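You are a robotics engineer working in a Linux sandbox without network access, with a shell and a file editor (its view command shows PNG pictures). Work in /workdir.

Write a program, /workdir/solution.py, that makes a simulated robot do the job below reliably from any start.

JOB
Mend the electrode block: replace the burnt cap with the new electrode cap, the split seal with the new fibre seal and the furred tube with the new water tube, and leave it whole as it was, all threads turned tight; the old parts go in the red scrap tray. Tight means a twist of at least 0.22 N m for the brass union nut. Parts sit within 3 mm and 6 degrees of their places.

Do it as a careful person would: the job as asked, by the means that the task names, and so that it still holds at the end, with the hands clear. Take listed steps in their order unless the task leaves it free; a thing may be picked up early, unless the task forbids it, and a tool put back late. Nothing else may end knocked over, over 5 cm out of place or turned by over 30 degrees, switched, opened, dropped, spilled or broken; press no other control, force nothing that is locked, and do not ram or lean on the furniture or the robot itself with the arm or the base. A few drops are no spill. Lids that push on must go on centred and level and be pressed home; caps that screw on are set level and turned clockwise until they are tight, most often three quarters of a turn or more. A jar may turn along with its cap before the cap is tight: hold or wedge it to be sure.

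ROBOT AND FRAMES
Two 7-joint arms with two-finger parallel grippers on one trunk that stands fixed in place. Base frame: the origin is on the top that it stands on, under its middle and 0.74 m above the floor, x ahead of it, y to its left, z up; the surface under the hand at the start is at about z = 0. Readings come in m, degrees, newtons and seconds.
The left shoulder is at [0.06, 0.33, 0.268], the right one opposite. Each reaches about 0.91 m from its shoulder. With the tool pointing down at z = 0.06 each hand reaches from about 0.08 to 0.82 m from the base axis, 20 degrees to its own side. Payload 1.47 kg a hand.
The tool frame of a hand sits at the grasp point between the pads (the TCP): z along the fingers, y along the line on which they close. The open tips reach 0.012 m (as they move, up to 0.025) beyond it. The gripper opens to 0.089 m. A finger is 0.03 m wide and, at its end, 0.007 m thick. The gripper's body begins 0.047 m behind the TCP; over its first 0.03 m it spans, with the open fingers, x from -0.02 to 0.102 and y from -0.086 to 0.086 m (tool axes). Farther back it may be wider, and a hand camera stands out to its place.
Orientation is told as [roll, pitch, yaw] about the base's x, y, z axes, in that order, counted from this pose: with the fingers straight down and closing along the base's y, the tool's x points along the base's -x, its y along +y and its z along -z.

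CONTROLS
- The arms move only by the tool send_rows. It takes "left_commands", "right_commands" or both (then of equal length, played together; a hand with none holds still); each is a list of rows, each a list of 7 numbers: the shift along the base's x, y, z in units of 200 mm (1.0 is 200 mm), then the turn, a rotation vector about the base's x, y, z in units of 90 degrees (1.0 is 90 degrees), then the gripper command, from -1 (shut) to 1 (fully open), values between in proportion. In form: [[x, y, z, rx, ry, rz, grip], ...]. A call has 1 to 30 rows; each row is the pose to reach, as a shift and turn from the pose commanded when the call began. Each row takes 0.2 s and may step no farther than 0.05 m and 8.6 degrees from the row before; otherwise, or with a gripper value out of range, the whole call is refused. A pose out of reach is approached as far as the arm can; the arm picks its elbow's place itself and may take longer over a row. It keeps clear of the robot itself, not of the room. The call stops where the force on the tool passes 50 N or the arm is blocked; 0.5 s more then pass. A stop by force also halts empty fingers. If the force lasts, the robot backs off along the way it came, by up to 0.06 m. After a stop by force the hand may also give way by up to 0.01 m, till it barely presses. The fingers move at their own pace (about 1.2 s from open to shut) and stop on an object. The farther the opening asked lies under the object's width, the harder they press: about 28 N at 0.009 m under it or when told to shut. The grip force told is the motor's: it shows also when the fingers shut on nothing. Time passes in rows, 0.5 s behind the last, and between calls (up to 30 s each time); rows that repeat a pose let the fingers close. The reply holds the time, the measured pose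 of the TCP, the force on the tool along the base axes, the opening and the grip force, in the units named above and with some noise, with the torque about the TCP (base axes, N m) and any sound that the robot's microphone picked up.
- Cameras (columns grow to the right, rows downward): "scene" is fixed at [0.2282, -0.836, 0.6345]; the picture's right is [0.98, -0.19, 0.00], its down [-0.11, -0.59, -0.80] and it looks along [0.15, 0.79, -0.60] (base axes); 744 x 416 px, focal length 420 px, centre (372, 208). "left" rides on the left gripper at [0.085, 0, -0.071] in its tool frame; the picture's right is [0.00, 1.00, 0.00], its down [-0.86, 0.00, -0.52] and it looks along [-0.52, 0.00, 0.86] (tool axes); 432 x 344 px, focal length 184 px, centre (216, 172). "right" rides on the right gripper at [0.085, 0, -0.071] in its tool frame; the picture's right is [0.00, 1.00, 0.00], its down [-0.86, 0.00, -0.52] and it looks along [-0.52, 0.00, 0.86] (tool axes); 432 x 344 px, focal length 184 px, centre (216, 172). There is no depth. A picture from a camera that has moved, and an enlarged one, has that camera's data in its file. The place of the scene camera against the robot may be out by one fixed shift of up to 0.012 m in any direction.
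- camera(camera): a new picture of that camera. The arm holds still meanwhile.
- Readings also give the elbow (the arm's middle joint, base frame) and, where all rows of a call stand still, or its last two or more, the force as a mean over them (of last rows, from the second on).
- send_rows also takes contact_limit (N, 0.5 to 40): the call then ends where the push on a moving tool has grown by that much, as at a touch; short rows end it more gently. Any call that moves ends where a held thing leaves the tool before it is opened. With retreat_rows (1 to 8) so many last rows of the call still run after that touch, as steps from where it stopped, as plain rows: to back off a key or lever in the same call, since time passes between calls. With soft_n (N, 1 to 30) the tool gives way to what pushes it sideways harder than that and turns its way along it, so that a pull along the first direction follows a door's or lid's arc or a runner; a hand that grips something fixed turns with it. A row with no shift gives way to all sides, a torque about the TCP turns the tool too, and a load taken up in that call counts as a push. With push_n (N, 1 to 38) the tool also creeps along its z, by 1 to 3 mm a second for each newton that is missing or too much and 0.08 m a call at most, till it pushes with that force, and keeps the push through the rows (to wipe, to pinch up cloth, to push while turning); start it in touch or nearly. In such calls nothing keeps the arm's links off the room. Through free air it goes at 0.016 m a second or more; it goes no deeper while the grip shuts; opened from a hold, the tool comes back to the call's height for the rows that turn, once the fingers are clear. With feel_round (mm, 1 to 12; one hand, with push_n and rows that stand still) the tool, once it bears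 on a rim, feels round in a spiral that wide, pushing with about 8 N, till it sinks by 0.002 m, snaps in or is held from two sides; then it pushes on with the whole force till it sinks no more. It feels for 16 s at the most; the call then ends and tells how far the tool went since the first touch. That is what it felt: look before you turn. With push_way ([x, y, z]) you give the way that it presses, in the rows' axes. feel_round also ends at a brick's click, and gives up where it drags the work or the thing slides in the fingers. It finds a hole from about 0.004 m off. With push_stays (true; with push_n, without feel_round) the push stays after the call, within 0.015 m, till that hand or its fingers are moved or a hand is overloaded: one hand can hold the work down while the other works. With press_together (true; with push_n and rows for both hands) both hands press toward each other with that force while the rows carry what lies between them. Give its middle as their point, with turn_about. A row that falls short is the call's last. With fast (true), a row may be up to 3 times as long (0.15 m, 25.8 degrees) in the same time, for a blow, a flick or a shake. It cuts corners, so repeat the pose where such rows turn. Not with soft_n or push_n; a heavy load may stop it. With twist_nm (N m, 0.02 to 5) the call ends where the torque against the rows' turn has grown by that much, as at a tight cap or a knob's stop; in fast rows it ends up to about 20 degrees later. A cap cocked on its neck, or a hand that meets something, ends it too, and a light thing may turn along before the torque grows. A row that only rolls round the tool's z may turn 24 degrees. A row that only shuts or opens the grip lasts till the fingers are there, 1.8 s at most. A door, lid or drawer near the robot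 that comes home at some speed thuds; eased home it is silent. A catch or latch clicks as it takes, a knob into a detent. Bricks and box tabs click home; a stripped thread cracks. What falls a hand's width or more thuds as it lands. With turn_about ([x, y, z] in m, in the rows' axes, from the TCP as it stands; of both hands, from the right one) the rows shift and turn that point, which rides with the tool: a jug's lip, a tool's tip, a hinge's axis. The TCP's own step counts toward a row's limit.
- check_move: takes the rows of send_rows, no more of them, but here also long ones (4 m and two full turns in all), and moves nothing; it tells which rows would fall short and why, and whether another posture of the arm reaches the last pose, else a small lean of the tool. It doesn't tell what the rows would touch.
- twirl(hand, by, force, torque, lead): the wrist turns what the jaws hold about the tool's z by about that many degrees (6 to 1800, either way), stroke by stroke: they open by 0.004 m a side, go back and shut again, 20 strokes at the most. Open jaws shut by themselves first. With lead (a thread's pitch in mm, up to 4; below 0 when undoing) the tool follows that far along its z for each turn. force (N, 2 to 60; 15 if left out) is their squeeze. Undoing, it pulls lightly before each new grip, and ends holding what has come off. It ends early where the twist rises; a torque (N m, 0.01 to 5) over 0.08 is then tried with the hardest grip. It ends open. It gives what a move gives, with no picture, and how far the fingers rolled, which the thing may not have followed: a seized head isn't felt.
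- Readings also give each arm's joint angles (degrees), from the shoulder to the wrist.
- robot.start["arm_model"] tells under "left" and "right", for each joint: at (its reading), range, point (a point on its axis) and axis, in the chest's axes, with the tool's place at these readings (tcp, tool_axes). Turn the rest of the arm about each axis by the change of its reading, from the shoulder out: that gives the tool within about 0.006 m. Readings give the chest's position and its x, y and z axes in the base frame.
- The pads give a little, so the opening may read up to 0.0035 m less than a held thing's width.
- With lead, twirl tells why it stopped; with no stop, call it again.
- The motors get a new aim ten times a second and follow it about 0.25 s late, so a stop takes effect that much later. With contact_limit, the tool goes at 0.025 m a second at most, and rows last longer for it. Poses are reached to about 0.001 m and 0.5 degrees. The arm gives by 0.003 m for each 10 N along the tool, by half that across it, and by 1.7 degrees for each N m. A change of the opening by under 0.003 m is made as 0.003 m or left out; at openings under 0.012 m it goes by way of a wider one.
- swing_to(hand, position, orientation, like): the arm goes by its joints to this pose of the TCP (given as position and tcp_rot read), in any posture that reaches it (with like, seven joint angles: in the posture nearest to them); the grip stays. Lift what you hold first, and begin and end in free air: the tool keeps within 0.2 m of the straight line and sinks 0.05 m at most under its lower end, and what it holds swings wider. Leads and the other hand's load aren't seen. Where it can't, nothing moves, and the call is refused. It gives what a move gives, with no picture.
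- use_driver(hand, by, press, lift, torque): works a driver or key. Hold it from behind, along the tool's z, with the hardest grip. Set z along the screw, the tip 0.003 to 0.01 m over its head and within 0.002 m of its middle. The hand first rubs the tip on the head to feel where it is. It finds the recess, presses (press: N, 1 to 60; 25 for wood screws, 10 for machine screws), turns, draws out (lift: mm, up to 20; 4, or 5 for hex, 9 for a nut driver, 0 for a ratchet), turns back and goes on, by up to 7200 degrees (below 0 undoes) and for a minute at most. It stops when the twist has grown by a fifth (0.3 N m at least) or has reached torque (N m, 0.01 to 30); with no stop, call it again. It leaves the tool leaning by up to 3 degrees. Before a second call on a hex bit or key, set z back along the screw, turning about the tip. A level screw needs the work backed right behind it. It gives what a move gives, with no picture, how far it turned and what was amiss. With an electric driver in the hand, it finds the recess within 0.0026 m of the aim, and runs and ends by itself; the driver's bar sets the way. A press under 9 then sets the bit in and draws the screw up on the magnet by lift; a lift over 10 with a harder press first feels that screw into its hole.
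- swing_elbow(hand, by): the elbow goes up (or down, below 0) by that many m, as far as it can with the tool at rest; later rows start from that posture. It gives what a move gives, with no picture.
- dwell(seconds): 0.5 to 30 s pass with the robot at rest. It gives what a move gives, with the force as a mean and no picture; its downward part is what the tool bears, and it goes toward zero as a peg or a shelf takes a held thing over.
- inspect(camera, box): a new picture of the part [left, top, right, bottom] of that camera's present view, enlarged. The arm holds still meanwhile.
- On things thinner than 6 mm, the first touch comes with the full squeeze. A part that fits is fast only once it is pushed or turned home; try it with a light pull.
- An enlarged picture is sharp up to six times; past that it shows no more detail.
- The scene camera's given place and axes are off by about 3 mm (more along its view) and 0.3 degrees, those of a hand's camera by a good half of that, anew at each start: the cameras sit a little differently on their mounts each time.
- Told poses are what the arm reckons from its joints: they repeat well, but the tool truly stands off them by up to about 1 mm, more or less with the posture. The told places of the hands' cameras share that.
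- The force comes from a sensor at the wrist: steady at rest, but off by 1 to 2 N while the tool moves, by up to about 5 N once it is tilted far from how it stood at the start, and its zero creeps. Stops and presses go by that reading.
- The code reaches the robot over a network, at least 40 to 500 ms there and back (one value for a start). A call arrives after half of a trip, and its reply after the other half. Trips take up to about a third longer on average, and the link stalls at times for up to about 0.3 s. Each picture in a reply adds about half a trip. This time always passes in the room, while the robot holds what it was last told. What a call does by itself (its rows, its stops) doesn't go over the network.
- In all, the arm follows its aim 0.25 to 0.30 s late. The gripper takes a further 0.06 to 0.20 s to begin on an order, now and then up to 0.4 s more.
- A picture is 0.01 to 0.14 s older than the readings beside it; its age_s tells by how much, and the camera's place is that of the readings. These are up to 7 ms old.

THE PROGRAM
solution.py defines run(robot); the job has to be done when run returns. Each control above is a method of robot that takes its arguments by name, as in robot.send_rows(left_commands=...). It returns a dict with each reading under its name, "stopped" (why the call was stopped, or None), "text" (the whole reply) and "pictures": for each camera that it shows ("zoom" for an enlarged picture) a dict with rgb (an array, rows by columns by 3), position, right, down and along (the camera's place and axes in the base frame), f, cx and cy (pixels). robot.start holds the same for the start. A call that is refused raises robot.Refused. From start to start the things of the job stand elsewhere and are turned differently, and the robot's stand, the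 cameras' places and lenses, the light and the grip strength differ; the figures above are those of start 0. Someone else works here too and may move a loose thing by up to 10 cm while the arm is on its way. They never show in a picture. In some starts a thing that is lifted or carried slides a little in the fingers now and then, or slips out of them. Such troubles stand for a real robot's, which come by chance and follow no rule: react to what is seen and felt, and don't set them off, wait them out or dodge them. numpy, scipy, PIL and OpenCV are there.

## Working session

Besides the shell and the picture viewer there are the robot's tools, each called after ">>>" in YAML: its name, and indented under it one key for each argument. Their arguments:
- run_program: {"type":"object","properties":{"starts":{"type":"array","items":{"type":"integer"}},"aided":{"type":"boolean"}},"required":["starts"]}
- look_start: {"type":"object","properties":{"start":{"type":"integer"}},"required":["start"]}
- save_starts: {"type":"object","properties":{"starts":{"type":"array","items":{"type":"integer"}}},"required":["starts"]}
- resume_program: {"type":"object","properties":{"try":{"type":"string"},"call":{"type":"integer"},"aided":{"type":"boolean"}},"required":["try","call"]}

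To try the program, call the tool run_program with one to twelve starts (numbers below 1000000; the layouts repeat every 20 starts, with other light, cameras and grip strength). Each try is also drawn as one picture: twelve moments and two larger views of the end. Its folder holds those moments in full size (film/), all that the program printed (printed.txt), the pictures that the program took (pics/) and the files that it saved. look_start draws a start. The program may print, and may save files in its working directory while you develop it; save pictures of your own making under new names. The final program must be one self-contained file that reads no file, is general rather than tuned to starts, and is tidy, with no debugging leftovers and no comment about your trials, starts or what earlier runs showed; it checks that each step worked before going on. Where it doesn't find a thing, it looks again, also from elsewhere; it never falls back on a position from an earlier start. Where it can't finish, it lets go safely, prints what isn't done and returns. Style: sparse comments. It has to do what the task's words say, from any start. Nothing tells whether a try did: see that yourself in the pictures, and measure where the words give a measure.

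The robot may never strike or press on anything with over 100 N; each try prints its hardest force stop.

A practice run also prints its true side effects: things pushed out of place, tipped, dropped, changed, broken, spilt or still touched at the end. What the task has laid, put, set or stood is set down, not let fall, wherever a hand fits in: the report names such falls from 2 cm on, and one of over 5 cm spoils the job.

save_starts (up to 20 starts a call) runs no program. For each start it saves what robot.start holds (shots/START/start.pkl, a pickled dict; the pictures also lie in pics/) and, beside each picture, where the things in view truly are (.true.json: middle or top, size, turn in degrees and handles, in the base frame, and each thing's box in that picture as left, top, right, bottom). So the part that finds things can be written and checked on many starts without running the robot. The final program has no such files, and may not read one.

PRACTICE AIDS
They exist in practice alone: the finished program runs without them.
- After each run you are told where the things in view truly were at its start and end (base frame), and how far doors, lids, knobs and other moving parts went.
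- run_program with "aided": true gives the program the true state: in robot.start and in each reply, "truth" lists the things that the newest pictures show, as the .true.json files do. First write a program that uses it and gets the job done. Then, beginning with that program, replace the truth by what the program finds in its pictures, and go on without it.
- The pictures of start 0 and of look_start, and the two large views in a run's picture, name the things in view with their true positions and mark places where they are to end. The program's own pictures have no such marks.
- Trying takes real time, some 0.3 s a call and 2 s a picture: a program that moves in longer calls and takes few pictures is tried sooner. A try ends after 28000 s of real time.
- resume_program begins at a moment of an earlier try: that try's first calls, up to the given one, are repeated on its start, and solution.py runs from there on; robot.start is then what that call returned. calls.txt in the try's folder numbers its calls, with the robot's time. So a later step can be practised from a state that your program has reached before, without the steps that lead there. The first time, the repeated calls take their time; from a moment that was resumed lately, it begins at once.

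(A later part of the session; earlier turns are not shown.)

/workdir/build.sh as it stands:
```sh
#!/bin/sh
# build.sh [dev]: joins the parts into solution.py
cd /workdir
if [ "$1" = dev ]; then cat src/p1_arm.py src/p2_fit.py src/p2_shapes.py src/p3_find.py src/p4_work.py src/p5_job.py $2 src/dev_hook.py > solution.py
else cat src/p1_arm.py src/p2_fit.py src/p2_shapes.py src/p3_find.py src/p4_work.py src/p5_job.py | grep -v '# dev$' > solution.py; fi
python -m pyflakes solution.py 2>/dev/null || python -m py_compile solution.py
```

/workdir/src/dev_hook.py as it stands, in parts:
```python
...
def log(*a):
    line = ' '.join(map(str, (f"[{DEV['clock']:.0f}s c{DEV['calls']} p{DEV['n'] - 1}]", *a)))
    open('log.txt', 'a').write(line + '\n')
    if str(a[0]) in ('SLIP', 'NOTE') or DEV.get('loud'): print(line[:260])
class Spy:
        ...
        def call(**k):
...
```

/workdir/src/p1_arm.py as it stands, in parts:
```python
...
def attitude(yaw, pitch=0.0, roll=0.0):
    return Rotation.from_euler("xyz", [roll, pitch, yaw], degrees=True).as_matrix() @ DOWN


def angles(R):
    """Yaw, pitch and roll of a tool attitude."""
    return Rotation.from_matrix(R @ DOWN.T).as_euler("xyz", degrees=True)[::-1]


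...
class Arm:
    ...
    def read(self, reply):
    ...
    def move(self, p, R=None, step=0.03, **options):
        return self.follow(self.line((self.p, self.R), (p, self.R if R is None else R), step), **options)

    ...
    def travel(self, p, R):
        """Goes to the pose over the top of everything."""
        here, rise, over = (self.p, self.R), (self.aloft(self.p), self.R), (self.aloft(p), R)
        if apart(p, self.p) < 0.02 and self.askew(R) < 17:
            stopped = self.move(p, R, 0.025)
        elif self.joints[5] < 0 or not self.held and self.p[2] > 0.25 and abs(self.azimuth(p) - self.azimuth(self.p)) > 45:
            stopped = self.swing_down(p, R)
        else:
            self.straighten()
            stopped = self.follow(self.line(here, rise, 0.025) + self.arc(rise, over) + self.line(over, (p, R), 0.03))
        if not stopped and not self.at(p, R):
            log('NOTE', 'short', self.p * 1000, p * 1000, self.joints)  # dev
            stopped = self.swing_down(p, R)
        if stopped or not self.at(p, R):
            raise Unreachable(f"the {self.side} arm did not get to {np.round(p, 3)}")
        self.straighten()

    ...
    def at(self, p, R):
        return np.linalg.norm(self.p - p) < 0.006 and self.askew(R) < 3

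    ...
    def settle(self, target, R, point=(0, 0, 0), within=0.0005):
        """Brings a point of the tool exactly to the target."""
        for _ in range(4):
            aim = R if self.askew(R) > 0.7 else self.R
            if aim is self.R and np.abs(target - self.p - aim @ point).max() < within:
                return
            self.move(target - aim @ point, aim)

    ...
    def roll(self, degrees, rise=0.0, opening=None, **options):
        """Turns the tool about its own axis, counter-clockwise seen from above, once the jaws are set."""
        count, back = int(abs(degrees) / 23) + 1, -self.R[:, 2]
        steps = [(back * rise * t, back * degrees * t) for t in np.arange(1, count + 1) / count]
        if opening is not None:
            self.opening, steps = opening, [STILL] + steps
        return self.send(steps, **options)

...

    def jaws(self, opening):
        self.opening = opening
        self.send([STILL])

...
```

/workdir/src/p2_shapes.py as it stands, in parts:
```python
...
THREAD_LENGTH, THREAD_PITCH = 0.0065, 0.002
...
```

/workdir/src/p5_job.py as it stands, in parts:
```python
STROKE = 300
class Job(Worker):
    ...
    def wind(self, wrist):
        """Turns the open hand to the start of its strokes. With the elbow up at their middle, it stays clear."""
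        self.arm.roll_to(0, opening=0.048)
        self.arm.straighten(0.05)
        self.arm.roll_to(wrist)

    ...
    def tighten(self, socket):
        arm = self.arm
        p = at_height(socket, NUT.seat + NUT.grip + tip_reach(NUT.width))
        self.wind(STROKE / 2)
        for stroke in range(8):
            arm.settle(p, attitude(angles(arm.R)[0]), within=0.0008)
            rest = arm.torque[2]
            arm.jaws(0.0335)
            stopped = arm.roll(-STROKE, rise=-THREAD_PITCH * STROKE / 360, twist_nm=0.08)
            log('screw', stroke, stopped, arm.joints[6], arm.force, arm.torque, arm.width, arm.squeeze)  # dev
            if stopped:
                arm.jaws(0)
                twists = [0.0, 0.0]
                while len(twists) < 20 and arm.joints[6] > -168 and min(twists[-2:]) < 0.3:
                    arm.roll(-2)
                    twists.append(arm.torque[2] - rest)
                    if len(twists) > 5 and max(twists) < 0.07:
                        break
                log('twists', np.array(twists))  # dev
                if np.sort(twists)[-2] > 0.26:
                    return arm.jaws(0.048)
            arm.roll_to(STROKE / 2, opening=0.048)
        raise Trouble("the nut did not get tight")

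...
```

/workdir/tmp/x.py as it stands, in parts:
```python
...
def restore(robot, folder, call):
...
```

>>> run_program:
  starts: [41,42,43,44,45,46]

```text
start 41: the program ran to its end; ended at 703 s after 399 calls; force stops 0; side effects: none; picture: runs/040_start41/film.png
truly, at the start (base frame, m): electrode shank middle [0.4, 0.155, 0.081], turned -90.0 degrees; fibre seal middle [0.225, 0.451, 0.028], turned -104.0 degrees; electrode shank middle [0.4, 0.085, 0.081], turned -90.0 degrees; water tube middle [0.328, 0.362, 0.032], turned -104.0 degrees; electrode shank middle [0.4, 0.015, 0.081], turned -90.0 degrees; electrode shank middle [0.4, -0.055, 0.081], turned -90.0 degrees; brass union nut middle [0.4, 0.155, 0.065], turned -90.0 degrees; electrode cap middle [0.508, -0.042, 0.011], turned 115.0 degrees; brass union nut middle [0.4, 0.085, 0.065], turned -90.0 degrees; electrode cap middle [0.4, 0.085, 0.117], turned -90.0 degrees; brass union nut middle [0.4, 0.015, 0.065], turned -90.0 degrees; electrode cap middle [0.4, 0.015, 0.117], turned -90.0 degrees; brass union nut middle [0.4, -0.055, 0.065], turned -90.0 degrees; electrode cap middle [0.4, -0.055, 0.117], turned -90.0 degrees; burnt cap middle [0.4, 0.155, 0.117], turned -90.0 degrees; scrap tray top [0.367, -0.247, 0.004], turned -109.0 degrees
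truly, at the end (base frame, m): electrode shank middle [0.4, 0.155, 0.081], turned -90.0 degrees; fibre seal middle [0.4, 0.085, 0.064], turned 118.0 degrees; electrode shank middle [0.4, 0.085, 0.081], turned -98.0 degrees; water tube middle [0.4, 0.015, 0.056], turned -143.0 degrees; electrode shank middle [0.4, 0.014, 0.081], turned -94.0 degrees; electrode shank middle [0.4, -0.055, 0.081], turned -90.0 degrees; brass union nut middle [0.4, 0.155, 0.065], turned -90.0 degrees; electrode cap middle [0.4, 0.155, 0.117], turned 112.0 degrees; brass union nut middle [0.4, 0.085, 0.065], turned 129.0 degrees; electrode cap middle [0.4, 0.085, 0.117], turned -98.0 degrees; brass union nut middle [0.4, 0.015, 0.065], turned 131.0 degrees; electrode cap middle [0.4, 0.014, 0.117], turned -94.0 degrees; brass union nut middle [0.4, -0.055, 0.065], turned -90.0 degrees; electrode cap middle [0.4, -0.055, 0.117], turned -90.0 degrees; burnt cap middle [0.392, -0.219, 0.015], turned -146.0 degrees; split seal middle [0.376, -0.27, 0.006], turned -94.0 degrees
The block is mended.

start 42: the program ran to its end; ended at 669 s after 370 calls; force stops 0; side effects: none; picture: runs/040_start42/film.png
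truly, at the start (base frame, m): electrode shank middle [0.4, 0.105, 0.081], turned -90.0 degrees; fibre seal middle [0.3, 0.35, 0.028], turned -86.0 degrees; electrode shank middle [0.4, 0.035, 0.081], turned -90.0 degrees; water tube middle [0.426, 0.299, 0.032], turned -86.0 degrees; electrode shank middle [0.4, -0.035, 0.081], turned -90.0 degrees; electrode shank middle [0.4, -0.105, 0.081], turned -90.0 degrees; brass union nut middle [0.4, 0.105, 0.065], turned -90.0 degrees; electrode cap middle [0.197, 0.367, 0.011], turned 102.0 degrees; brass union nut middle [0.4, 0.035, 0.065], turned -90.0 degrees; electrode cap middle [0.4, 0.035, 0.117], turned -90.0 degrees; brass union nut middle [0.4, -0.035, 0.065], turned -90.0 degrees; electrode cap middle [0.4, -0.035, 0.117], turned -90.0 degrees; brass union nut middle [0.4, -0.105, 0.065], turned -90.0 degrees; electrode cap middle [0.4, -0.105, 0.117], turned -90.0 degrees; burnt cap middle [0.4, 0.105, 0.117], turned -90.0 degrees; scrap tray top [0.307, -0.291, 0.004], turned -110.0 degrees
truly, at the end (base frame, m): electrode shank middle [0.4, 0.105, 0.081], turned -90.0 degrees; fibre seal middle [0.4, 0.035, 0.064], turned 133.0 degrees; electrode shank middle [0.4, 0.035, 0.081], turned -99.0 degrees; water tube middle [0.4, -0.036, 0.056], turned -113.0 degrees; electrode shank middle [0.4, -0.035, 0.081], turned -92.0 degrees; electrode shank middle [0.4, -0.105, 0.081], turned -90.0 degrees; brass union nut middle [0.4, 0.105, 0.065], turned -90.0 degrees; electrode cap middle [0.4, 0.105, 0.117], turned -38.0 degrees; brass union nut middle [0.4, 0.035, 0.065], turned 132.0 degrees; electrode cap middle [0.4, 0.035, 0.117], turned -99.0 degrees; brass union nut middle [0.4, -0.035, 0.065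], turned 135.0 degrees; electrode cap middle [0.4, -0.035, 0.117], turned -92.0 degrees; brass union nut middle [0.4, -0.105, 0.065], turned -90.0 degrees; electrode cap middle [0.4, -0.105, 0.117], turned -90.0 degrees; burnt cap middle [0.334, -0.265, 0.015], turned -143.0 degrees; split seal middle [0.314, -0.315, 0.006], turned -95.0 degrees
[323s c177 p41] NOTE short [280.9  36.4  89.1] [282.  36.  95.] [  43.7   -5.4    9.5  148.6    1.4   36.9 -121. ]
The block is mended.

start 43: the program ran to its end; ended at 688 s after 348 calls; force stops 0; side effects: none; picture: runs/040_start43/film.png
truly, at the start (base frame, m): electrode shank middle [0.4, 0.105, 0.081], turned -90.0 degrees; fibre seal middle [0.244, 0.36, 0.028], turned -66.0 degrees; electrode shank middle [0.4, 0.035, 0.081], turned -90.0 degrees; water tube middle [0.38, 0.355, 0.032], turned -66.0 degrees; electrode shank middle [0.4, -0.035, 0.081], turned -90.0 degrees; electrode shank middle [0.4, -0.105, 0.081], turned -90.0 degrees; brass union nut middle [0.4, 0.105, 0.065], turned -90.0 degrees; electrode cap middle [0.308, -0.044, 0.011], turned 98.0 degrees; brass union nut middle [0.4, 0.035, 0.065], turned -90.0 degrees; electrode cap middle [0.4, 0.035, 0.117], turned -90.0 degrees; brass union nut middle [0.4, -0.035, 0.065], turned -90.0 degrees; electrode cap middle [0.4, -0.035, 0.117], turned -90.0 degrees; brass union nut middle [0.4, -0.105, 0.065], turned -90.0 degrees; electrode cap middle [0.4, -0.105, 0.117], turned -90.0 degrees; burnt cap middle [0.4, 0.105, 0.117], turned -90.0 degrees; scrap tray top [0.28, -0.272, 0.004], turned -104.0 degrees
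truly, at the end (base frame, m): electrode shank middle [0.4, 0.105, 0.081], turned -90.0 degrees; fibre seal middle [0.4, 0.035, 0.064], turned 143.0 degrees; electrode shank middle [0.4, 0.035, 0.081], turned -98.0 degrees; water tube middle [0.4, -0.035, 0.056], turned -84.0 degrees; electrode shank middle [0.4, -0.035, 0.081], turned -103.0 degrees; electrode shank middle [0.4, -0.105, 0.081], turned -90.0 degrees; brass union nut middle [0.4, 0.105, 0.065], turned -90.0 degrees; electrode cap middle [0.4, 0.105, 0.117], turned 126.0 degrees; brass union nut middle [0.4, 0.035, 0.065], turned 133.0 degrees; electrode cap middle [0.4, 0.035, 0.117], turned -98.0 degrees; brass union nut middle [0.4, -0.035, 0.065], turned 138.0 degrees; electrode cap middle [0.4, -0.035, 0.117], turned -103.0 degrees; brass union nut middle [0.4, -0.105, 0.065], turned -90.0 degrees; electrode cap middle [0.4, -0.105, 0.117], turned -90.0 degrees; burnt cap middle [0.304, -0.242, 0.015], turned -142.0 degrees; split seal middle [0.291, -0.295, 0.006], turned -90.0 degrees
[331s c174 p43] NOTE slid nut [-0.09  0.54  2.71] [-0.03 -0.09] 0.89
The block is mended.

start 44: the program ran to its end; ended at 849 s after 448 calls; force stops 0; side effects: none; picture: runs/040_start44/film.png
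truly, at the start (base frame, m): electrode shank middle [0.35, 0.055, 0.081], turned -90.0 degrees; fibre seal middle [0.275, 0.318, 0.028], turned -83.0 degrees; electrode shank middle [0.35, -0.015, 0.081], turned -90.0 degrees; water tube middle [0.404, 0.273, 0.032], turned -83.0 degrees; electrode shank middle [0.35, -0.085, 0.081], turned -90.0 degrees; electrode shank middle [0.35, -0.155, 0.081], turned -90.0 degrees; brass union nut middle [0.35, 0.055, 0.065], turned -90.0 degrees; electrode cap middle [0.235, -0.054, 0.011], turned -165.0 degrees; brass union nut middle [0.35, -0.015, 0.065], turned -90.0 degrees; electrode cap middle [0.35, -0.015, 0.117], turned -90.0 degrees; brass union nut middle [0.35, -0.085, 0.065], turned -90.0 degrees; electrode cap middle [0.35, -0.085, 0.117], turned -90.0 degrees; brass union nut middle [0.35, -0.155, 0.065], turned -90.0 degrees; electrode cap middle [0.35, -0.155, 0.117], turned -90.0 degrees; burnt cap middle [0.35, 0.055, 0.117], turned -90.0 degrees; scrap tray top [0.225, -0.273, 0.004], turned -68.0 degrees
truly, at the end (base frame, m): electrode shank middle [0.35, 0.055, 0.081], turned -90.0 degrees; electrode shank middle [0.35, -0.015, 0.081], turned -98.0 degrees; water tube middle [0.35, -0.085, 0.056], turned 83.0 degrees; electrode shank middle [0.35, -0.085, 0.081], turned -84.0 degrees; electrode shank middle [0.35, -0.155, 0.081], turned -90.0 degrees; brass union nut middle [0.35, 0.055, 0.065], turned -90.0 degrees; electrode cap middle [0.35, 0.055, 0.117], turned 172.0 degrees; brass union nut middle [0.35, -0.015, 0.065], turned 143.0 degrees; electrode cap middle [0.35, -0.015, 0.117], turned -98.0 degrees; brass union nut middle [0.35, -0.085, 0.065], turned 146.0 degrees; electrode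 cap middle [0.35, -0.085, 0.117], turned -84.0 degrees; brass union nut middle [0.35, -0.155, 0.065], turned -90.0 degrees; electrode cap middle [0.35, -0.155, 0.117], turned -90.0 degrees; burnt cap middle [0.255, -0.298, 0.015], turned 93.0 degrees; split seal middle [0.226, -0.234, 0.006], turned -174.0 degrees; scrap tray top [0.226, -0.272, 0.004], turned -68.0 degrees
Trying again: the new cap was not between the fingers.
[292s c146 p38] NOTE lowered split seal True [0.29 0.38 3.53]
[528s c264 p54] SLIP shank [354.45 -78.02 151.25] 0.0 21.2
Trying again: the shank slipped.
[608s c316 p62] SLIP tube [417.92 222.16 153.07] 0.0 20.2
Trying again: the tube slipped.
The block is mended.

start 45: the program ran to its end; ended at 767 s after 392 calls; force stops 0; side effects: none; picture: runs/040_start45/film.png
truly, at the start (base frame, m): electrode shank middle [0.4, 0.105, 0.081], turned -90.0 degrees; electrode shank middle [0.4, 0.035, 0.081], turned -90.0 degrees; water tube middle [0.348, 0.316, 0.032], turned -85.0 degrees; electrode shank middle [0.4, -0.035, 0.081], turned -90.0 degrees; electrode shank middle [0.4, -0.105, 0.081], turned -90.0 degrees; brass union nut middle [0.4, 0.105, 0.065], turned -90.0 degrees; electrode cap middle [0.226, 0.052, 0.011], turned -164.0 degrees; brass union nut middle [0.4, 0.035, 0.065], turned -90.0 degrees; electrode cap middle [0.4, 0.035, 0.117], turned -90.0 degrees; brass union nut middle [0.4, -0.035, 0.065], turned -90.0 degrees; electrode cap middle [0.4, -0.035, 0.117], turned -90.0 degrees; brass union nut middle [0.4, -0.105, 0.065], turned -90.0 degrees; electrode cap middle [0.4, -0.105, 0.117], turned -90.0 degrees; burnt cap middle [0.4, 0.105, 0.117], turned -90.0 degrees; scrap tray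 top [0.288, -0.273, 0.004], turned -108.0 degrees; grey parts board middle [0.315, 0.343, 0.013], turned -85.0 degrees
truly, at the end (base frame, m): electrode shank middle [0.4, 0.105, 0.081], turned -90.0 degrees; fibre seal middle [0.4, 0.035, 0.064], turned 145.0 degrees; electrode shank middle [0.4, 0.035, 0.081], turned -99.0 degrees; water tube middle [0.4, -0.035, 0.056], turned -114.0 degrees; electrode shank middle [0.401, -0.035, 0.081], turned -92.0 degrees; electrode shank middle [0.4, -0.105, 0.081], turned -90.0 degrees; brass union nut middle [0.4, 0.105, 0.065], turned -90.0 degrees; electrode cap middle [0.4, 0.105, 0.117], turned -139.0 degrees; brass union nut middle [0.4, 0.035, 0.065], turned 132.0 degrees; electrode cap middle [0.4, 0.035, 0.117], turned -99.0 degrees; brass union nut middle [0.4, -0.035, 0.065], turned 135.0 degrees; electrode cap middle [0.401, -0.035, 0.117], turned -92.0 degrees; brass union nut middle [0.4, -0.105, 0.065], turned -90.0 degrees; electrode cap middle [0.4, -0.105, 0.117], turned -90.0 degrees; burnt cap middle [0.314, -0.245, 0.015], turned -144.0 degrees; split seal middle [0.296, -0.297, 0.006], turned -96.0 degrees
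The block is mended.

start 46: the program ran to its end; ended at 672 s after 383 calls; force stops 0; side effects: none; picture: runs/040_start46/film.png
truly, at the start (base frame, m): electrode shank middle [0.35, 0.205, 0.081], turned -90.0 degrees; fibre seal middle [0.26, 0.5, 0.028], turned -95.0 degrees; electrode shank middle [0.35, 0.135, 0.081], turned -90.0 degrees; water tube middle [0.377, 0.43, 0.032], turned -95.0 degrees; electrode shank middle [0.35, 0.065, 0.081], turned -90.0 degrees; electrode shank middle [0.35, -0.005, 0.081], turned -90.0 degrees; brass union nut middle [0.35, 0.205, 0.065], turned -90.0 degrees; electrode cap middle [0.101, 0.175, 0.011], turned -65.0 degrees; brass union nut middle [0.35, 0.135, 0.065], turned -90.0 degrees; electrode cap middle [0.35, 0.135, 0.117], turned -90.0 degrees; brass union nut middle [0.35, 0.065, 0.065], turned -90.0 degrees; electrode cap middle [0.35, 0.065, 0.117], turned -90.0 degrees; brass union nut middle [0.35, -0.005, 0.065], turned -90.0 degrees; electrode cap middle [0.35, -0.005, 0.117], turned -90.0 degrees; burnt cap middle [0.35, 0.205, 0.117], turned -90.0 degrees; scrap tray top [0.243, -0.22, 0.004], turned -77.0 degrees
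truly, at the end (base frame, m): electrode shank middle [0.35, 0.205, 0.081], turned -90.0 degrees; fibre seal middle [0.35, 0.135, 0.064], turned 135.0 degrees; electrode shank middle [0.35, 0.134, 0.081], turned -92.0 degrees; water tube middle [0.35, 0.065, 0.056], turned -144.0 degrees; electrode shank middle [0.35, 0.064, 0.081], turned -93.0 degrees; electrode shank middle [0.35, -0.005, 0.081], turned -90.0 degrees; brass union nut middle [0.35, 0.205, 0.065], turned -90.0 degrees; electrode cap middle [0.35, 0.205, 0.117], turned -102.0 degrees; brass union nut middle [0.35, 0.135, 0.065], turned 125.0 degrees; electrode cap middle [0.35, 0.134, 0.117], turned -92.0 degrees; brass union nut middle [0.35, 0.065, 0.065], turned 132.0 degrees; electrode cap middle [0.35, 0.064, 0.117], turned -93.0 degrees; brass union nut middle [0.35, -0.005, 0.065], turned -90.0 degrees; electrode cap middle [0.35, -0.005, 0.117], turned -90.0 degrees; burnt cap middle [0.253, -0.183, 0.015], turned -168.0 degrees; split seal middle [0.264, -0.236, 0.006], turned -179.0 degrees
[56s c34 p10] SLIP burnt cap [363.4  145.65 157.26] 0.0 21.6
Trying again: the burnt cap slipped.
The block is mended.
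```

```bash
cd /workdir; ls runs/040_start44/film | tr '\n' ' '; for n in 41 42 43 44 45 46; do echo "$n: $(grep twists runs/040_start$n/log.txt | sed 's/.*twists//' | tr -s ' ' | tr '\n' ' ')"; done | cut -c1-250
```

```text
00_0s.png 01_51s.png 02_75s.png 03_112s.png 04_150s.png 05_213s.png 06_272s.png 07_376s.png 08_468s.png 09_645s.png 10_755s.png 11_849s.png 41:  [0. 0. 0.16 0.21 0.18 0.18 0.32 0.32]  [0. 0. 0.03 0.02 0.05 0.06]  [0. 0. 0.03 0.04 0.01 0.09 0.11 0.14 0.14 0.24 0.25 0.17 0.25 0.21 0.26 0.32 0.38] 
42:  [ 0. 0. -0.05 0.01 0.04 0.13 0.19 0.2 0.22 0.24 0.29 0.37 0.29 0.32 0.35]  [0. 0. 0.12 0.15 0.21 0.39 0.36] 
43:  [0. 0. 0.05 0.07 0.09 0.11 0.15 0.1 0.2 0.3 0.34]  [0. 0. 0.04 0.1 0.02 0.15 0.22 0.2 0.31 0.34] 
44:  [0. 0. 0.16 0.31 0.34]  [ 0. 0. 0.05 -0.02 0.07 0.12 0.18 0.22 0.3 0.39] 
45:  [0. 0. 0.04 0.02 0.1 0.1 0.14 0.2 0.25 0.22 0.2 0.17 0.12 0.15 0.26 0.36 0.46]  [0. 0. 0.11 0.15 0.1 0.26 0.23 0.37 0.37] 
46:  [ 0. 0. -0.06 0.02 0.11 0.11 0.15 0.16 0.24 0.19 0.34 0.3 ]  [0. 0. 0.06 0.08 0.12 0.13 0.16 0.21 0.19 0.21 0.36 0.4 ] 
```

View /workdir/runs/040_start44/film.png

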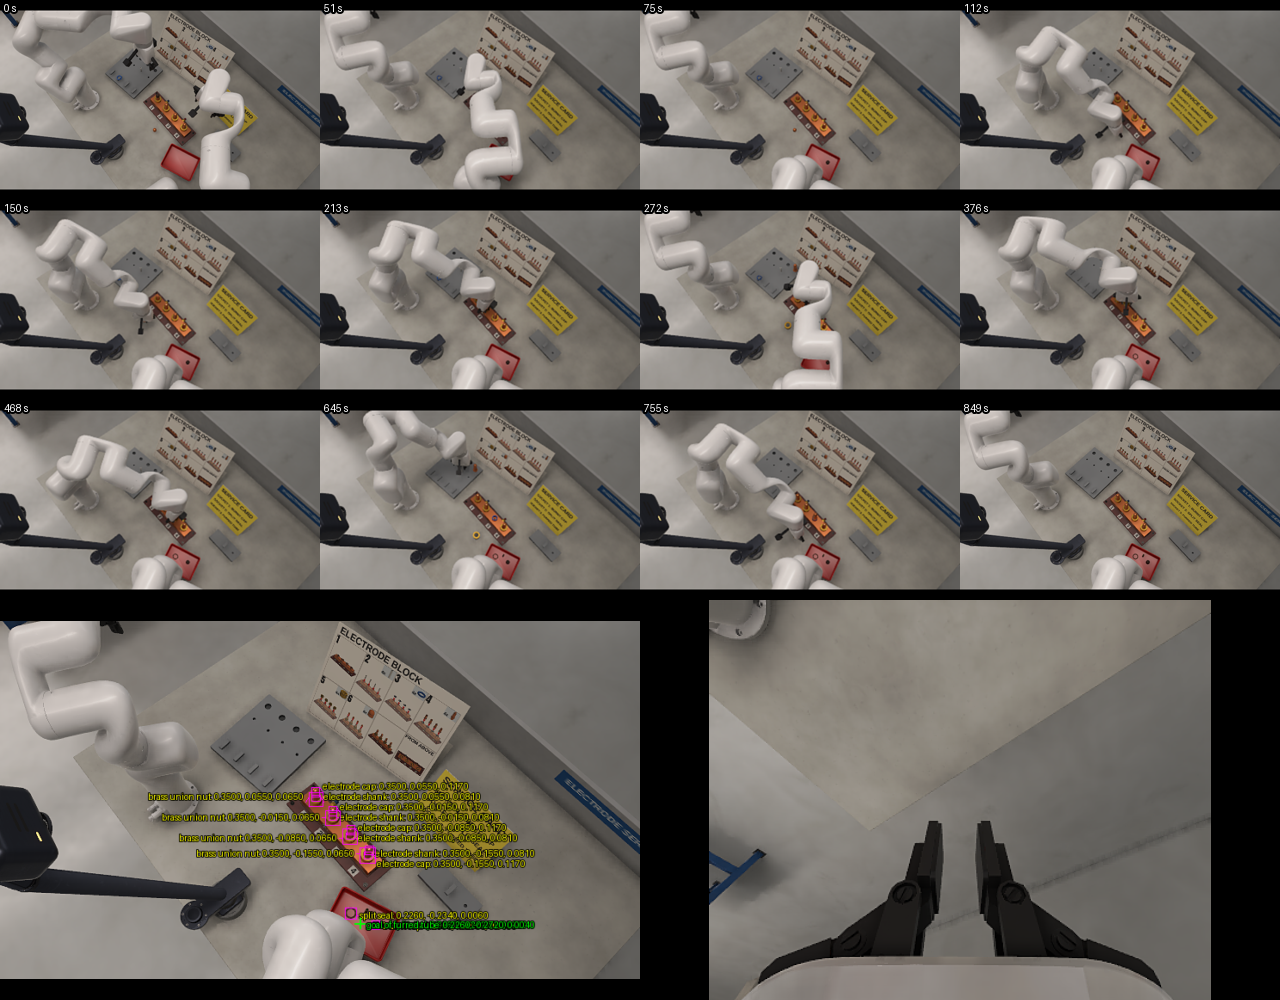

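```bash
cd /workdir && for d in runs/03[0-5]_* runs/040_*; do [ -f $d/log.txt ] && echo "$(basename $d) $(grep 'grip shank' $d/log.txt | head -1 | awk '{print $7}') $(grep twists $d/log.txt | sed 's/.*twists//' | python -c "
import sys
for l in sys.stdin:
    v=l.strip(' []\n').split(); print(len(v), v[-3:], end=' ')
")"; done; grep -n "screw" runs/040_start46/log.txt | cut -c1-150
```

```text
030_start26 27.4 6 ['0.03', '0.04', '0.04'] 20 ['0.12', '0.33', '0.43'] 16 ['0.21', '0.33', '0.37'] 
030_start27 27.8 9 ['0.2', '0.31', '0.31'] 5 ['0.29', '0.34', '0.39'] 
030_start28 27.9 14 ['0.27', '0.36', '0.36'] 10 ['0.17', '0.34', '0.34'] 
031_start30 27.6 6 ['0.04', '0.', '0.02'] 4 ['0.', '0.31', '0.46'] 8 ['0.28', '0.3', '0.34'] 
031_start31 27.6 18 ['0.23', '0.3', '0.37'] 9 ['0.27', '0.33', '0.39'] 
031_start32  
031_start33 27.8 13 ['0.27', '0.37', '0.32'] 10 ['0.28', '0.35', '0.3'] 
031_start34 28.2 14 ['0.24', '0.36', '0.34'] 11 ['0.29', '0.32', '0.38'] 
031_start35 28.2 12 ['0.27', '0.32', '0.31'] 8 ['0.23', '0.36', '0.33'] 
033_start32 28.3 6 ['0.03', '0.03', '0.03'] 6 ['0.02', '0.03', '0.02'] 6 ['0.04', '0.05', '0.03'] 4 ['0.', '0.35', '0.41'] 6 ['0.03', '0.02', '0.03'] 8 ['0.26', '0.3', '0.34'] 
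033_start36 28.1 17 ['0.29', '0.33', '0.42'] 9 ['0.19', '0.34', '0.3'] 
033_start37 26.7 16 ['0.27', '0.42', '0.36'] 6 ['0.29', '0.3', '0.37'] 
033_start38 28.8 6 ['0.', '0.05', '0.'] 9 ['0.26', '0.33', '0.3'] 5 ['0.29', '0.38', '0.43'] 
033_start39 28.0 12 ['0.26', '0.42', '0.46'] 
033_start40 27.4 14 ['0.26', '0.33', '0.39'] 12 ['0.22', '0.3', '0.32'] 
034_start0 28.5 8 ['0.27', '0.39', '0.36'] 6 ['0.02', '0.03', '-0.04'] 4 ['0.', '0.3', '0.39'] 
034_start1 27.6 15 ['0.23', '0.32', '0.33'] 5 ['0.15', '0.3', '0.41'] 
034_start15 27.7 4 ['0.', '0.47', '0.45'] 6 ['0.05', '0.05', '0.06'] 11 ['0.25', '0.37', '0.4'] 
035_start12 27.9 
035_start15 27.8 20 ['0.25', '0.39', '0.43'] 11 ['0.26', '0.35', '0.3'] 
035_start6 28.6 8 ['0.28', '0.31', '0.42'] 11 ['0.29', '0.37', '0.33'] 
040_start41 28.1 8 ['0.18', '0.32', '0.32'] 6 ['0.02', '0.05', '0.06'] 17 ['0.26', '0.32', '0.38'] 
040_start42 28.4 15 ['0.29', '0.32', '0.35'] 7 ['0.21', '0.39', '0.36'] 
040_start43 27.9 11 ['0.2', '0.3', '0.34'] 10 ['0.2', '0.31', '0.34'] 
040_start44 27.9 5 ['0.16', '0.31', '0.34'] 10 ['0.22', '0.3', '0.39'] 
040_start45 28.5 17 ['0.26', '0.36', '0.46'] 9 ['0.23', '0.37', '0.37'] 
040_start46 26.7 12 ['0.19', '0.34', '0.3'] 12 ['0.21', '0.36', '0.4'] 
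93:[365s c211 p47] screw 0 False -150.3 [0.6 0.5 0.2] [-0.05  0.04  0.  ] 0.0381 13.0
94:[375s c215 p47] screw 1 False -150.5 [3.3 1.1 0.4] [-0.02 -0.03  0.05] 0.0376 10.2
95:[385s c219 p47] screw 2 False -150.0 [2.9 0.8 0.2] [-0.05 -0.02  0.05] 0.0376 10.9
96:[394s c223 p47] screw 3 True -38.4 [0.7 0.5 0.7] [-0.02 -0.07 -0.03] 0.0376 10.7
141:[611s c344 p66] screw 0 False -151.5 [5.  2.  0.4] [ 0.   -0.07  0.02] 0.0376 10.6
142:[622s c348 p66] screw 1 False -151.0 [4.1 2.6 0.1] [ 0.05 -0.13  0.04] 0.0372 10.3
143:[633s c352 p66] screw 2 False -150.5 [-0.2  3.3  0.5] [-0.05  0.02  0.02] 0.0376 11.8
144:[644s c357 p66] screw 3 True -43.1 [ 0.2 -1.3  0.1] [-0.05  0.04 -0.04] 0.0376 10.6
```

```bash
cd /workdir && cat > tmp/e8.py <<'EOF'

def run(robot):
    job = restore(robot, '040_start46', 222); arm = job.arm = job.left
    def twist(n=6):
        v = []
        for _ in range(n): arm.call('dwell', seconds=0.5); v.append(arm.torque[2])
        return np.array(v)
    def nut():
        r = robot.camera(camera='left')
        return [round(t['yaw'], 1) for t in r['truth'] if 'nut' in t['name'] and abs(t['centre'][1] - .135) < .01]
    print('rest', twist(12), nut())
    arm.opening = 0.0335
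    print(arm.roll(-STROKE, rise=-THREAD_PITCH * STROKE / 360, twist_nm=0.08), arm.joints[6], twist().mean().round(3), nut())
    arm.jaws(0)
    print('shut', twist().mean().round(3), nut(), angles(arm.R)[0].round(1))
    for k in range(26):
        arm.roll(-2); first = arm.torque[2]; v = twist(4)
        print(k, angles(arm.R)[0].round(1), first, v, v.mean().round(3), nut(), arm.sounds)
    arm.jaws(0.048); print('open', twist().mean().round(3), nut())
EOF
cat tmp/rs.py tmp/e8.py > tmp/x.py && ./build.sh dev tmp/x.py; sed -n 219,225p runs/040_start46/moves.txt >/dev/null; awk '$1>=220 && $1<=225' runs/040_start46/moves.txt | cut -c1-120
```

```text
220 388.7 l send<roll<roll_to<tighten (15, ([-0.,  0.,  0.])) {} -> [349.8 134.6  87. ] [  0.2   0.  -63.5] F [0.1 0.3 0
221 389.6 l send<follow<move<settle (1, ([-0.39, -0.21,  1.4 ])) {} -> [349.9 134.9  87.8] [  0.2   0.  -63.8] F [0.  0.
222 390.8 l send<jaws<tighten<fit_nut (1, ([0., 0., 0.])) {} -> [350.1 134.9  87.9] [  0.2   0.  -63.8] F [0.9 0.5 0.2] 
223 394.0 l send<roll<tighten<fit_nut (14, ([ 0.01,  0.  , -1.67])) {'twist_nm': 0.08} -> [349.8 135.1  87. ] [ -0.3   0
224 395.0 l send<jaws<tighten<fit_nut (1, ([0., 0., 0.])) {} -> [349.8 135.1  87. ] [ -0.3   0.1 109.5] F [0.6 0.3 0.4] 
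225 395.8 l send<roll<tighten<fit_nut (1, ([-0., -0.,  0.])) {} -> [349.9 135.1  87. ] [ -0.3   0.1 107.8] F [0.1 0.5 0.
```

>>> resume_program:
  try: "040_start46"
  call: 222
  aided: true

```text
start 46: the program ran to its end; ended at 561 s after 193 calls; force stops 0; side effects: none; picture: runs/041_start46/film.png
truly, at the start (base frame, m): electrode shank middle [0.35, 0.205, 0.081], turned -90.0 degrees; fibre seal middle [0.26, 0.5, 0.028], turned -95.0 degrees; electrode shank middle [0.35, 0.135, 0.081], turned -90.0 degrees; water tube middle [0.377, 0.43, 0.032], turned -95.0 degrees; electrode shank middle [0.35, 0.065, 0.081], turned -90.0 degrees; electrode shank middle [0.35, -0.005, 0.081], turned -90.0 degrees; brass union nut middle [0.35, 0.205, 0.065], turned -90.0 degrees; electrode cap middle [0.101, 0.175, 0.011], turned -65.0 degrees; brass union nut middle [0.35, 0.135, 0.065], turned -90.0 degrees; electrode cap middle [0.35, 0.135, 0.117], turned -90.0 degrees; brass union nut middle [0.35, 0.065, 0.065], turned -90.0 degrees; electrode cap middle [0.35, 0.065, 0.117], turned -90.0 degrees; brass union nut middle [0.35, -0.005, 0.065], turned -90.0 degrees; electrode cap middle [0.35, -0.005, 0.117], turned -90.0 degrees; burnt cap middle [0.35, 0.205, 0.117], turned -90.0 degrees; scrap tray top [0.243, -0.22, 0.004], turned -77.0 degrees
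truly, at the end (base frame, m): electrode shank middle [0.35, 0.205, 0.081], turned -90.0 degrees; electrode shank middle [0.35, 0.134, 0.081], turned -96.0 degrees; electrode shank middle [0.35, 0.065, 0.081], turned -90.0 degrees; electrode shank middle [0.35, -0.005, 0.081], turned -90.0 degrees; brass union nut middle [0.35, 0.205, 0.065], turned -90.0 degrees; brass union nut middle [0.35, 0.135, 0.065], turned 121.0 degrees; electrode cap middle [0.35, 0.134, 0.117], turned -96.0 degrees; brass union nut middle [0.35, 0.065, 0.065], turned -90.0 degrees; electrode cap middle [0.35, 0.065, 0.117], turned -90.0 degrees; brass union nut middle [0.35, -0.005, 0.065], turned -90.0 degrees; electrode cap middle [0.35, -0.005, 0.117], turned -90.0 degrees; burnt cap middle [0.253, -0.183, 0.015], turned -168.0 degrees; split seal middle [0.264, -0.236, 0.006], turned -179.0 degrees; scrap tray top [0.243, -0.22, 0.004], turned -77.0 degrees; grey parts board middle [0.349, 0.463, 0.013], turned -95.0 degrees; service card middle [0.619, -0.1, 0.076], turned -90.0 degrees
rest [ 0.01  0.03  0.04 -0.03  0.04  0.    0.04  0.03 -0.03  0.01  0.04 -0.01] [-41.0]
True -49.0 0.018 [147.0]
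shut -0.008 [147.0] 98.6
0 96.5 0.02 [ 0.02  0.   -0.01 -0.02] -0.002 [145.0] []
1 94.4 -0.01 [-0.03  0.04  0.04 -0.03] 0.005 [142.0] []
2 92.7 0.05 [ 0.02  0.03 -0.02 -0.02] 0.003 [141.0] []
3 90.7 -0.01 [-0.04  0.05  0.06  0.01] 0.02 [139.0] []
4 88.5 0.04 [0.03 0.01 0.   0.02] 0.015 [137.0] []
5 86.4 0.07 [-0.01  0.    0.02  0.05] 0.015 [135.0] []
6 84.7 0.12 [0.06 0.04 0.06 0.03] 0.048 [133.0] []
7 82.5 0.19 [0.07 0.08 0.05 0.08] 0.07 [131.0] []
8 80.6 0.21 [0.11 0.1  0.09 0.13] 0.108 [129.0] []
9 78.6 0.23 [0.11 0.08 0.1  0.07] 0.09 [128.0] []
10 76.7 0.18 [0.12 0.03 0.01 0.11] 0.068 [128.0] []
11 74.8 0.18 [0.1  0.12 0.05 0.04] 0.078 [128.0] []
12 72.7 0.24 [0.16 0.03 0.06 0.13] 0.095 [127.0] []
13 70.8 0.29 [0.15 0.13 0.06 0.14] 0.12 [127.0] []
14 68.8 0.35 [0.17 0.18 0.09 0.05] 0.122 [125.0] []
15 67.0 0.43 [0.24 0.2  0.16 0.14] 0.185 [124.0] []
16 64.7 0.37 [0.29 0.15 0.2  0.2 ] 0.21 [123.0] []
17 62.9 0.36 [0.27 0.13 0.1  0.08] 0.145 [122.0] []
18 61.0 0.37 [0.19 0.13 0.29 0.21] 0.205 [122.0] []
19 59.0 0.36 [0.29 0.12 0.1  0.08] 0.148 [122.0] []
20 56.9 0.29 [0.27 0.22 0.19 0.16] 0.21 [121.0] []
21 54.9 0.28 [0.23 0.16 0.13 0.09] 0.152 [121.0] []
22 52.8 0.28 [0.17 0.19 0.17 0.09] 0.155 [121.0] []
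23 50.8 0.23 [0.23 0.14 0.18 0.06] 0.153 [121.0] []
24 48.8 0.21 [0.2  0.14 0.18 0.13] 0.162 [121.0] []
25 46.7 0.15 [ 0.11  0.05  0.06 -0.01] 0.052 [121.0] []
open 0.003 [121.0]
```

```bash
cd /workdir && awk '$1>=172 && $1<=182' runs/040_start42/moves.txt | cut -c1-220; echo; awk '$1>=140 && $1<=148' runs/040_start44/moves.txt | cut -c1-220; grep -v hyp runs/040_start44/log.txt | sed -n '1,200p' | grep -n "new cap\|SLIP\|recognise\|split\|tube" | cut -c1-200
```

```text
172 312.7 l send<follow<move<settle (1, ([ 1.03, -0.65,  0.42])) {} -> [400.6  33.7 145.5] [ 0.   0.1 34.1] F [ 0.  -0.3 -1.9] w 0.0197 27.9 j [  38    3    3  128    0   49 -105] 
173 313.6 l send<follow<move<settle (1, ([-0.33,  0.53, -0.78])) {} -> [401.3  34.6 144.8] [ 0.   0.1 34.1] F [ 0.2 -0.3 -1.5] w 0.0197 27.9 j [  38    3    3  128    0   49 -105] 
174 316.3 l send<follow<move<feel (14, ([  0.,   0., -41.])) {'contact_limit': 2.5} -> [400.8  33.9 120. ] [ 0.1  0.1 34.1] F [ 0.  -0.4 -1.7] w 0.0197 27.7 j [  38    5    3  130    0   45 -105] stopped in row 10 (left 
175 318.5 l send<press<insert<<lambda> (8, ([0., 0., 0.])) {'push_n': 8, 'push_way': [0, 0, -1], 'soft_n': 1} -> [400.2  34.1 108.3] [ 0.2  0.1 34.1] F [-2.3  1.4  7.4] w 0.0197 27.7 j [  38    7    3  130    0   43 -105
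176 320.2 l send<jaws<let_go<insert (1, ([0., 0., 0.])) {} -> [400.1  34.2 108.5] [ 0.4  0.2 34.1] F [ 0.  -0.5  0.1] w 0.0319 0.1 j [  38    7    3  130    0   44 -105] 
177 323.1 l send<follow<travel<hover (10, ([-118.1,    1.8,  -13.5])) {} -> [280.9  36.4  89.1] [0.2 0.  7. ] F [ 0.  -0.4  0. ] w 0.0539 0.0 j [  44   -5   10  149    1   37 -121] 
178 324.7 l send<follow<move<swing (5, ([  0. ,  -0. , 130.9])) {} -> [281.7  36.4 221.1] [-0.1 -0.1  7.1] F [ 0.1 -0.4  0.1] w 0.0539 0.0 j [  44  -20    8  138    3   62 -123] 
179 325.8 l swing<swing_down<travel<hover swing_to {} -> [282.2  36.3 229.8] [ 0.  -0.1  7.1] F [ 0.1 -0.3  0. ] w 0.0539 0.1 j [  52  -20    0  136    0   63 -120] 
180 327.4 l send<follow<swing_down<travel (5, ([  -0.2,   -0.3, -134.8])) {} -> [281.6  36.1  94.9] [0.1 0.  7.1] F [ 0.  -0.2 -0.1] w 0.0539 0.1 j [  52   -6    1  148    0   38 -120] 
182 328.5 l send<follow<move<grip (1, ([  1.07,  -0.03, -26.5 ])) {} -> [282.6  35.9  68.2] [0.1 0.  7.1] F [-0.2  0.2  0.1] w 0.0539 0.1 j [  52   -2    1  149    0   33 -120] 

140 278.4 r send<follow<move<grip (3, ([ -0.05,  -0.58, -13.23])) {'contact_limit': 6} -> [350.3 -15.1  85.8] [  0.2   0.1 -47.8] F [-0.2  0.4  0. ] w 0.046 0.1 j [ 45   5   2 137   0  38 -85] 
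141 280.3 r send<jaws<grip<grip (1, ([0., 0., 0.])) {} -> [350.  -15.1  85.7] [  0.2   0.1 -47.8] F [-0.1  0.5  0.3] w 0.0288 11.3 j [ 45   5   2 137   0  38 -85] 
142 282.3 r send<follow<move<grip (5, ([ 0.,  0., 20.])) {} -> [350.  -14.8 105.9] [  0.3   0.1 -47.8] F [-0.2  0.5  0.2] w 0.0288 11.3 j [ 45   3   3 136   0  41 -85] 
143 286.8 r send<follow<travel<overlook (19, ([ -73.17, -238.69,  114.1 ])) {} -> [ 276.7 -253.7  220.1] [  -0.1   -0.3 -160.3] F [0.1 0.5 0.3] w 0.0288 11.7 j [ 17 -51   2 158   2  73  -2] 
145 290.0 r send<follow<travel<carry (10, ([ -48.12,   21.19, -170.23])) {} -> [ 228.6 -233.    49.2] [  -2.7   -6.8 -129.7] F [0.1 0.5 0. ] w 0.0288 11.0 j [ 28 -30   2 177   2  41 -22] 
146 292.1 r send<follow<move<feel (6, ([  0.,   0., -22.])) {'contact_limit': 2.5} -> [ 228.9 -232.2   31.4] [  -2.7   -6.7 -129.7] F [0.2 0.1 1.2] w 0.0288 10.8 j [ 28 -24   2 178   2  34 -22] stopped in row 6 (right ha
148 293.7 r send<jaws<let_go<scrap (1, ([0., 0., 0.])) {} -> [ 228.9 -232.3   31.3] [  -2.7   -6.7 -129.7] F [0.1 0.5 0.5] w 0.0424 0.0 j [ 28 -24   2 178   2  34 -22] 
11:[100s c55 p20] recognise new cap [233.78 -59.22   7.03] (array([235.07, -54.91,  -0.09]), array([-0.01,  0.01,  1.  ]), np.float64(0.9473796005729291))
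13:[105s c57 p21]    colour new cap 1.0
14:[110s c60 p21] grip new cap 0.0 22.4 [0. 0. 1.] [-5.53  0.    0.  ]
15:[118s c65 p23] recognise new cap [234.91 -55.07  10.  ] None
16:[133s c72 p26] recognise new cap [226.49  20.44   8.57] (array([226.29,  20.08,  -0.36]), array([-0.01,  0.01,  1.  ]), np.float64(0.9266351103782653))
18:[142s c74 p27]    colour new cap 1.0
19:[148s c78 p27] grip new cap 0.02 27.9 [0. 0. 1.] [43.23  0.    0.  ]
20:[153s c81 p28] regard new cap was [ 0.05  0.   27.17] [ 0. -0.] seen [ 0.12 -0.51 27.21] [ 0.06 -0.06] q [0.95 0.9  0.39 0.37 0.88 0.81]
21:[156s c83 p28] insert new cap None [ 0.12 -0.09  6.15]
22:[158s c84 p28] insert new cap {'force': 8, 'soft_n': 1} [ 0.48 -0.22  0.65]
26:[169s c91 p29]    colour new cap 1.0
41:[274s c136 p36] worn? split seal 0.8767676767676768 0.0
43:[276s c138 p37]    colour split seal 0.88
44:[280s c141 p37] grip split seal 0.0288 11.3 [0. 0. 1.] [-47.67   0.     0.  ]
45:[292s c146 p38] NOTE lowered split seal True [0.29 0.38 3.53]
46:[292s c146 p38] lower split seal True [0.29 0.38 3.53]
48:[305s c155 p41] recognise seal [273.79 317.03  31.36] (array([275.35, 317.34,  25.45]), array([-0.01, -0.01,  1.  ]), np.float64(0.8608014691334505))
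54:[333s c169 p43] worn? furred tube 0.0 0.8842975206611571
56:[336s c171 p44]    colour tube 1.0
88:[528s c264 p54] SLIP shank [354.45 -78.02 151.25] 0.0 21.2
94:[565s c290 p58] worn? split seal 0.0 0.8909090909090909
95:[565s c290 p58] worn? furred tube 0.926829268292683 0.016260162601626018
97:[567s c292 p59]    colour furred tube 0.97
98:[573s c297 p59] grip furred tube 0.008 28.2 [0. 0. 1.] [-34.87   0.     0.  ]
99:[586s c303 p60] lower furred tube True [-0.09  0.68  0.46]
102:[596s c310 p62]    colour tube 1.0
103:[601s c313 p62] grip tube 0.008 27.7 [0. 0. 1.] [50.17  0.    0.  ]
105:[608s c316 p62] SLIP tube [417.92 222.16 153.07] 0.0 20.2
106:[614s c322 p65] recognise tube [417.92 222.22  22.  ] None
107:[629s c329 p68] recognise tube [452.5  219.15  33.59] None
108:[636s c333 p70] recognise tube [421.31 284.68  23.46] (array([404.53, 267.72,  21.66]), array([ 0.7 ,  0.71, -0.  ]), np.float64(0.9916158094585092))
110:[641s c335 p71]    colour tube 1.0
111:[646s c338 p71] grip tube 0.0076 27.5 [ 0.7   0.71 -0.  ] [43.14  0.    0.  ]
112:[661s c343 p71] lower tube True [ 0.59 -0.01 -0.38]
113:[667s c348 p73] recognise tube [294.59 468.     4.  ] (array([301.47, 442.97,   3.71]), array([-0.27,  0.96, -0.01]), np.float64(0.8813076467453678))
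115:[675s c352 p74]    colour tube 1.0
116:[682s c356 p74] grip tube 0.0072 28.1 [-0.27  0.96 -0.01] [105.5  45.    0. ]
117:[692s c360 p74] lower tube True [-0.33 -0.04 -0.14]
119:[698s c363 p75]    colour tube 1.0
120:[702s c366 p75] grip tube 0.008 28.0 [0. 0. 1.] [110.38   0.     0.  ]
121:[712s c370 p76] regard tube was [ 0.46 -0.   62.93] [-0.3  0. ] seen [ 0.89 -0.27 62.99] [-0.82 -0.04] q [0.81 0.76 0.56 0.52 0.73 0.66]
122:[720s c375 p76] insert tube None [ 0.   -0.45 -0.48]
124:[723s c378 p77]    colour tube 1.0
```

```bash
cd /workdir && python - <<'EOF'
p='src/p5_job.py'; s=open(p).read()
s=s.replace('''        self.wind(STROKE / 2)
        for stroke in range(8):
            arm.settle(p, attitude(angles(arm.R)[0]), within=0.0008)
            rest = arm.torque[2]
''','''        self.wind(STROKE / 2)
        rest = np.mean([arm.idle_twist() for _ in range(5)])
        for stroke in range(8):
            arm.settle(p, attitude(angles(arm.R)[0]), within=0.0008)
''')
s=s.replace('''                twists = [0.0, 0.0]
                while len(twists) < 20 and arm.joints[6] > -168 and min(twists[-2:]) < 0.3:
                    arm.roll(-2)
                    twists.append(arm.torque[2] - rest)
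                    if len(twists) > 5 and max(twists) < 0.07:
                        break
                log('twists', np.array(twists))  # dev
                if np.sort(twists)[-2] > 0.26:
                    return arm.jaws(0.048)
''','''                twists = [0.0] * 3
                while len(twists) < 25 and arm.joints[6] > -168 and np.mean(twists[-3:]) < 0.34:
                    arm.roll(-2)
                    twists.append(arm.torque[2] - rest)
                    if len(twists) > 8 and max(twists[-3:]) < 0.07:
                        break
                log('twists', np.array(twists))  # dev
                if np.convolve(twists, np.ones(3) / 3).max() > 0.29:
                    return arm.jaws(0.048)
''')
open(p,'w').write(s)
p='src/p1_arm.py'; s=open(p).read()
s=s.replace('''    def jaws(self, opening):''','''    def idle_twist(self):
        self.call("dwell", seconds=0.5)
        return self.torque[2]

    def jaws(self, opening):''')
s=s.replace('''        if not stopped and not self.at(p, R):
            log('NOTE', 'short\'''','''        if not stopped and not self.at(p, R) and np.linalg.norm(self.p - p) < 0.015:
            stopped = self.move(p, R)
        if not stopped and not self.at(p, R):
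            log('NOTE', 'short\'''')
open(p,'w').write(s)
EOF
./build.sh dev
```

```text
(no output)
```

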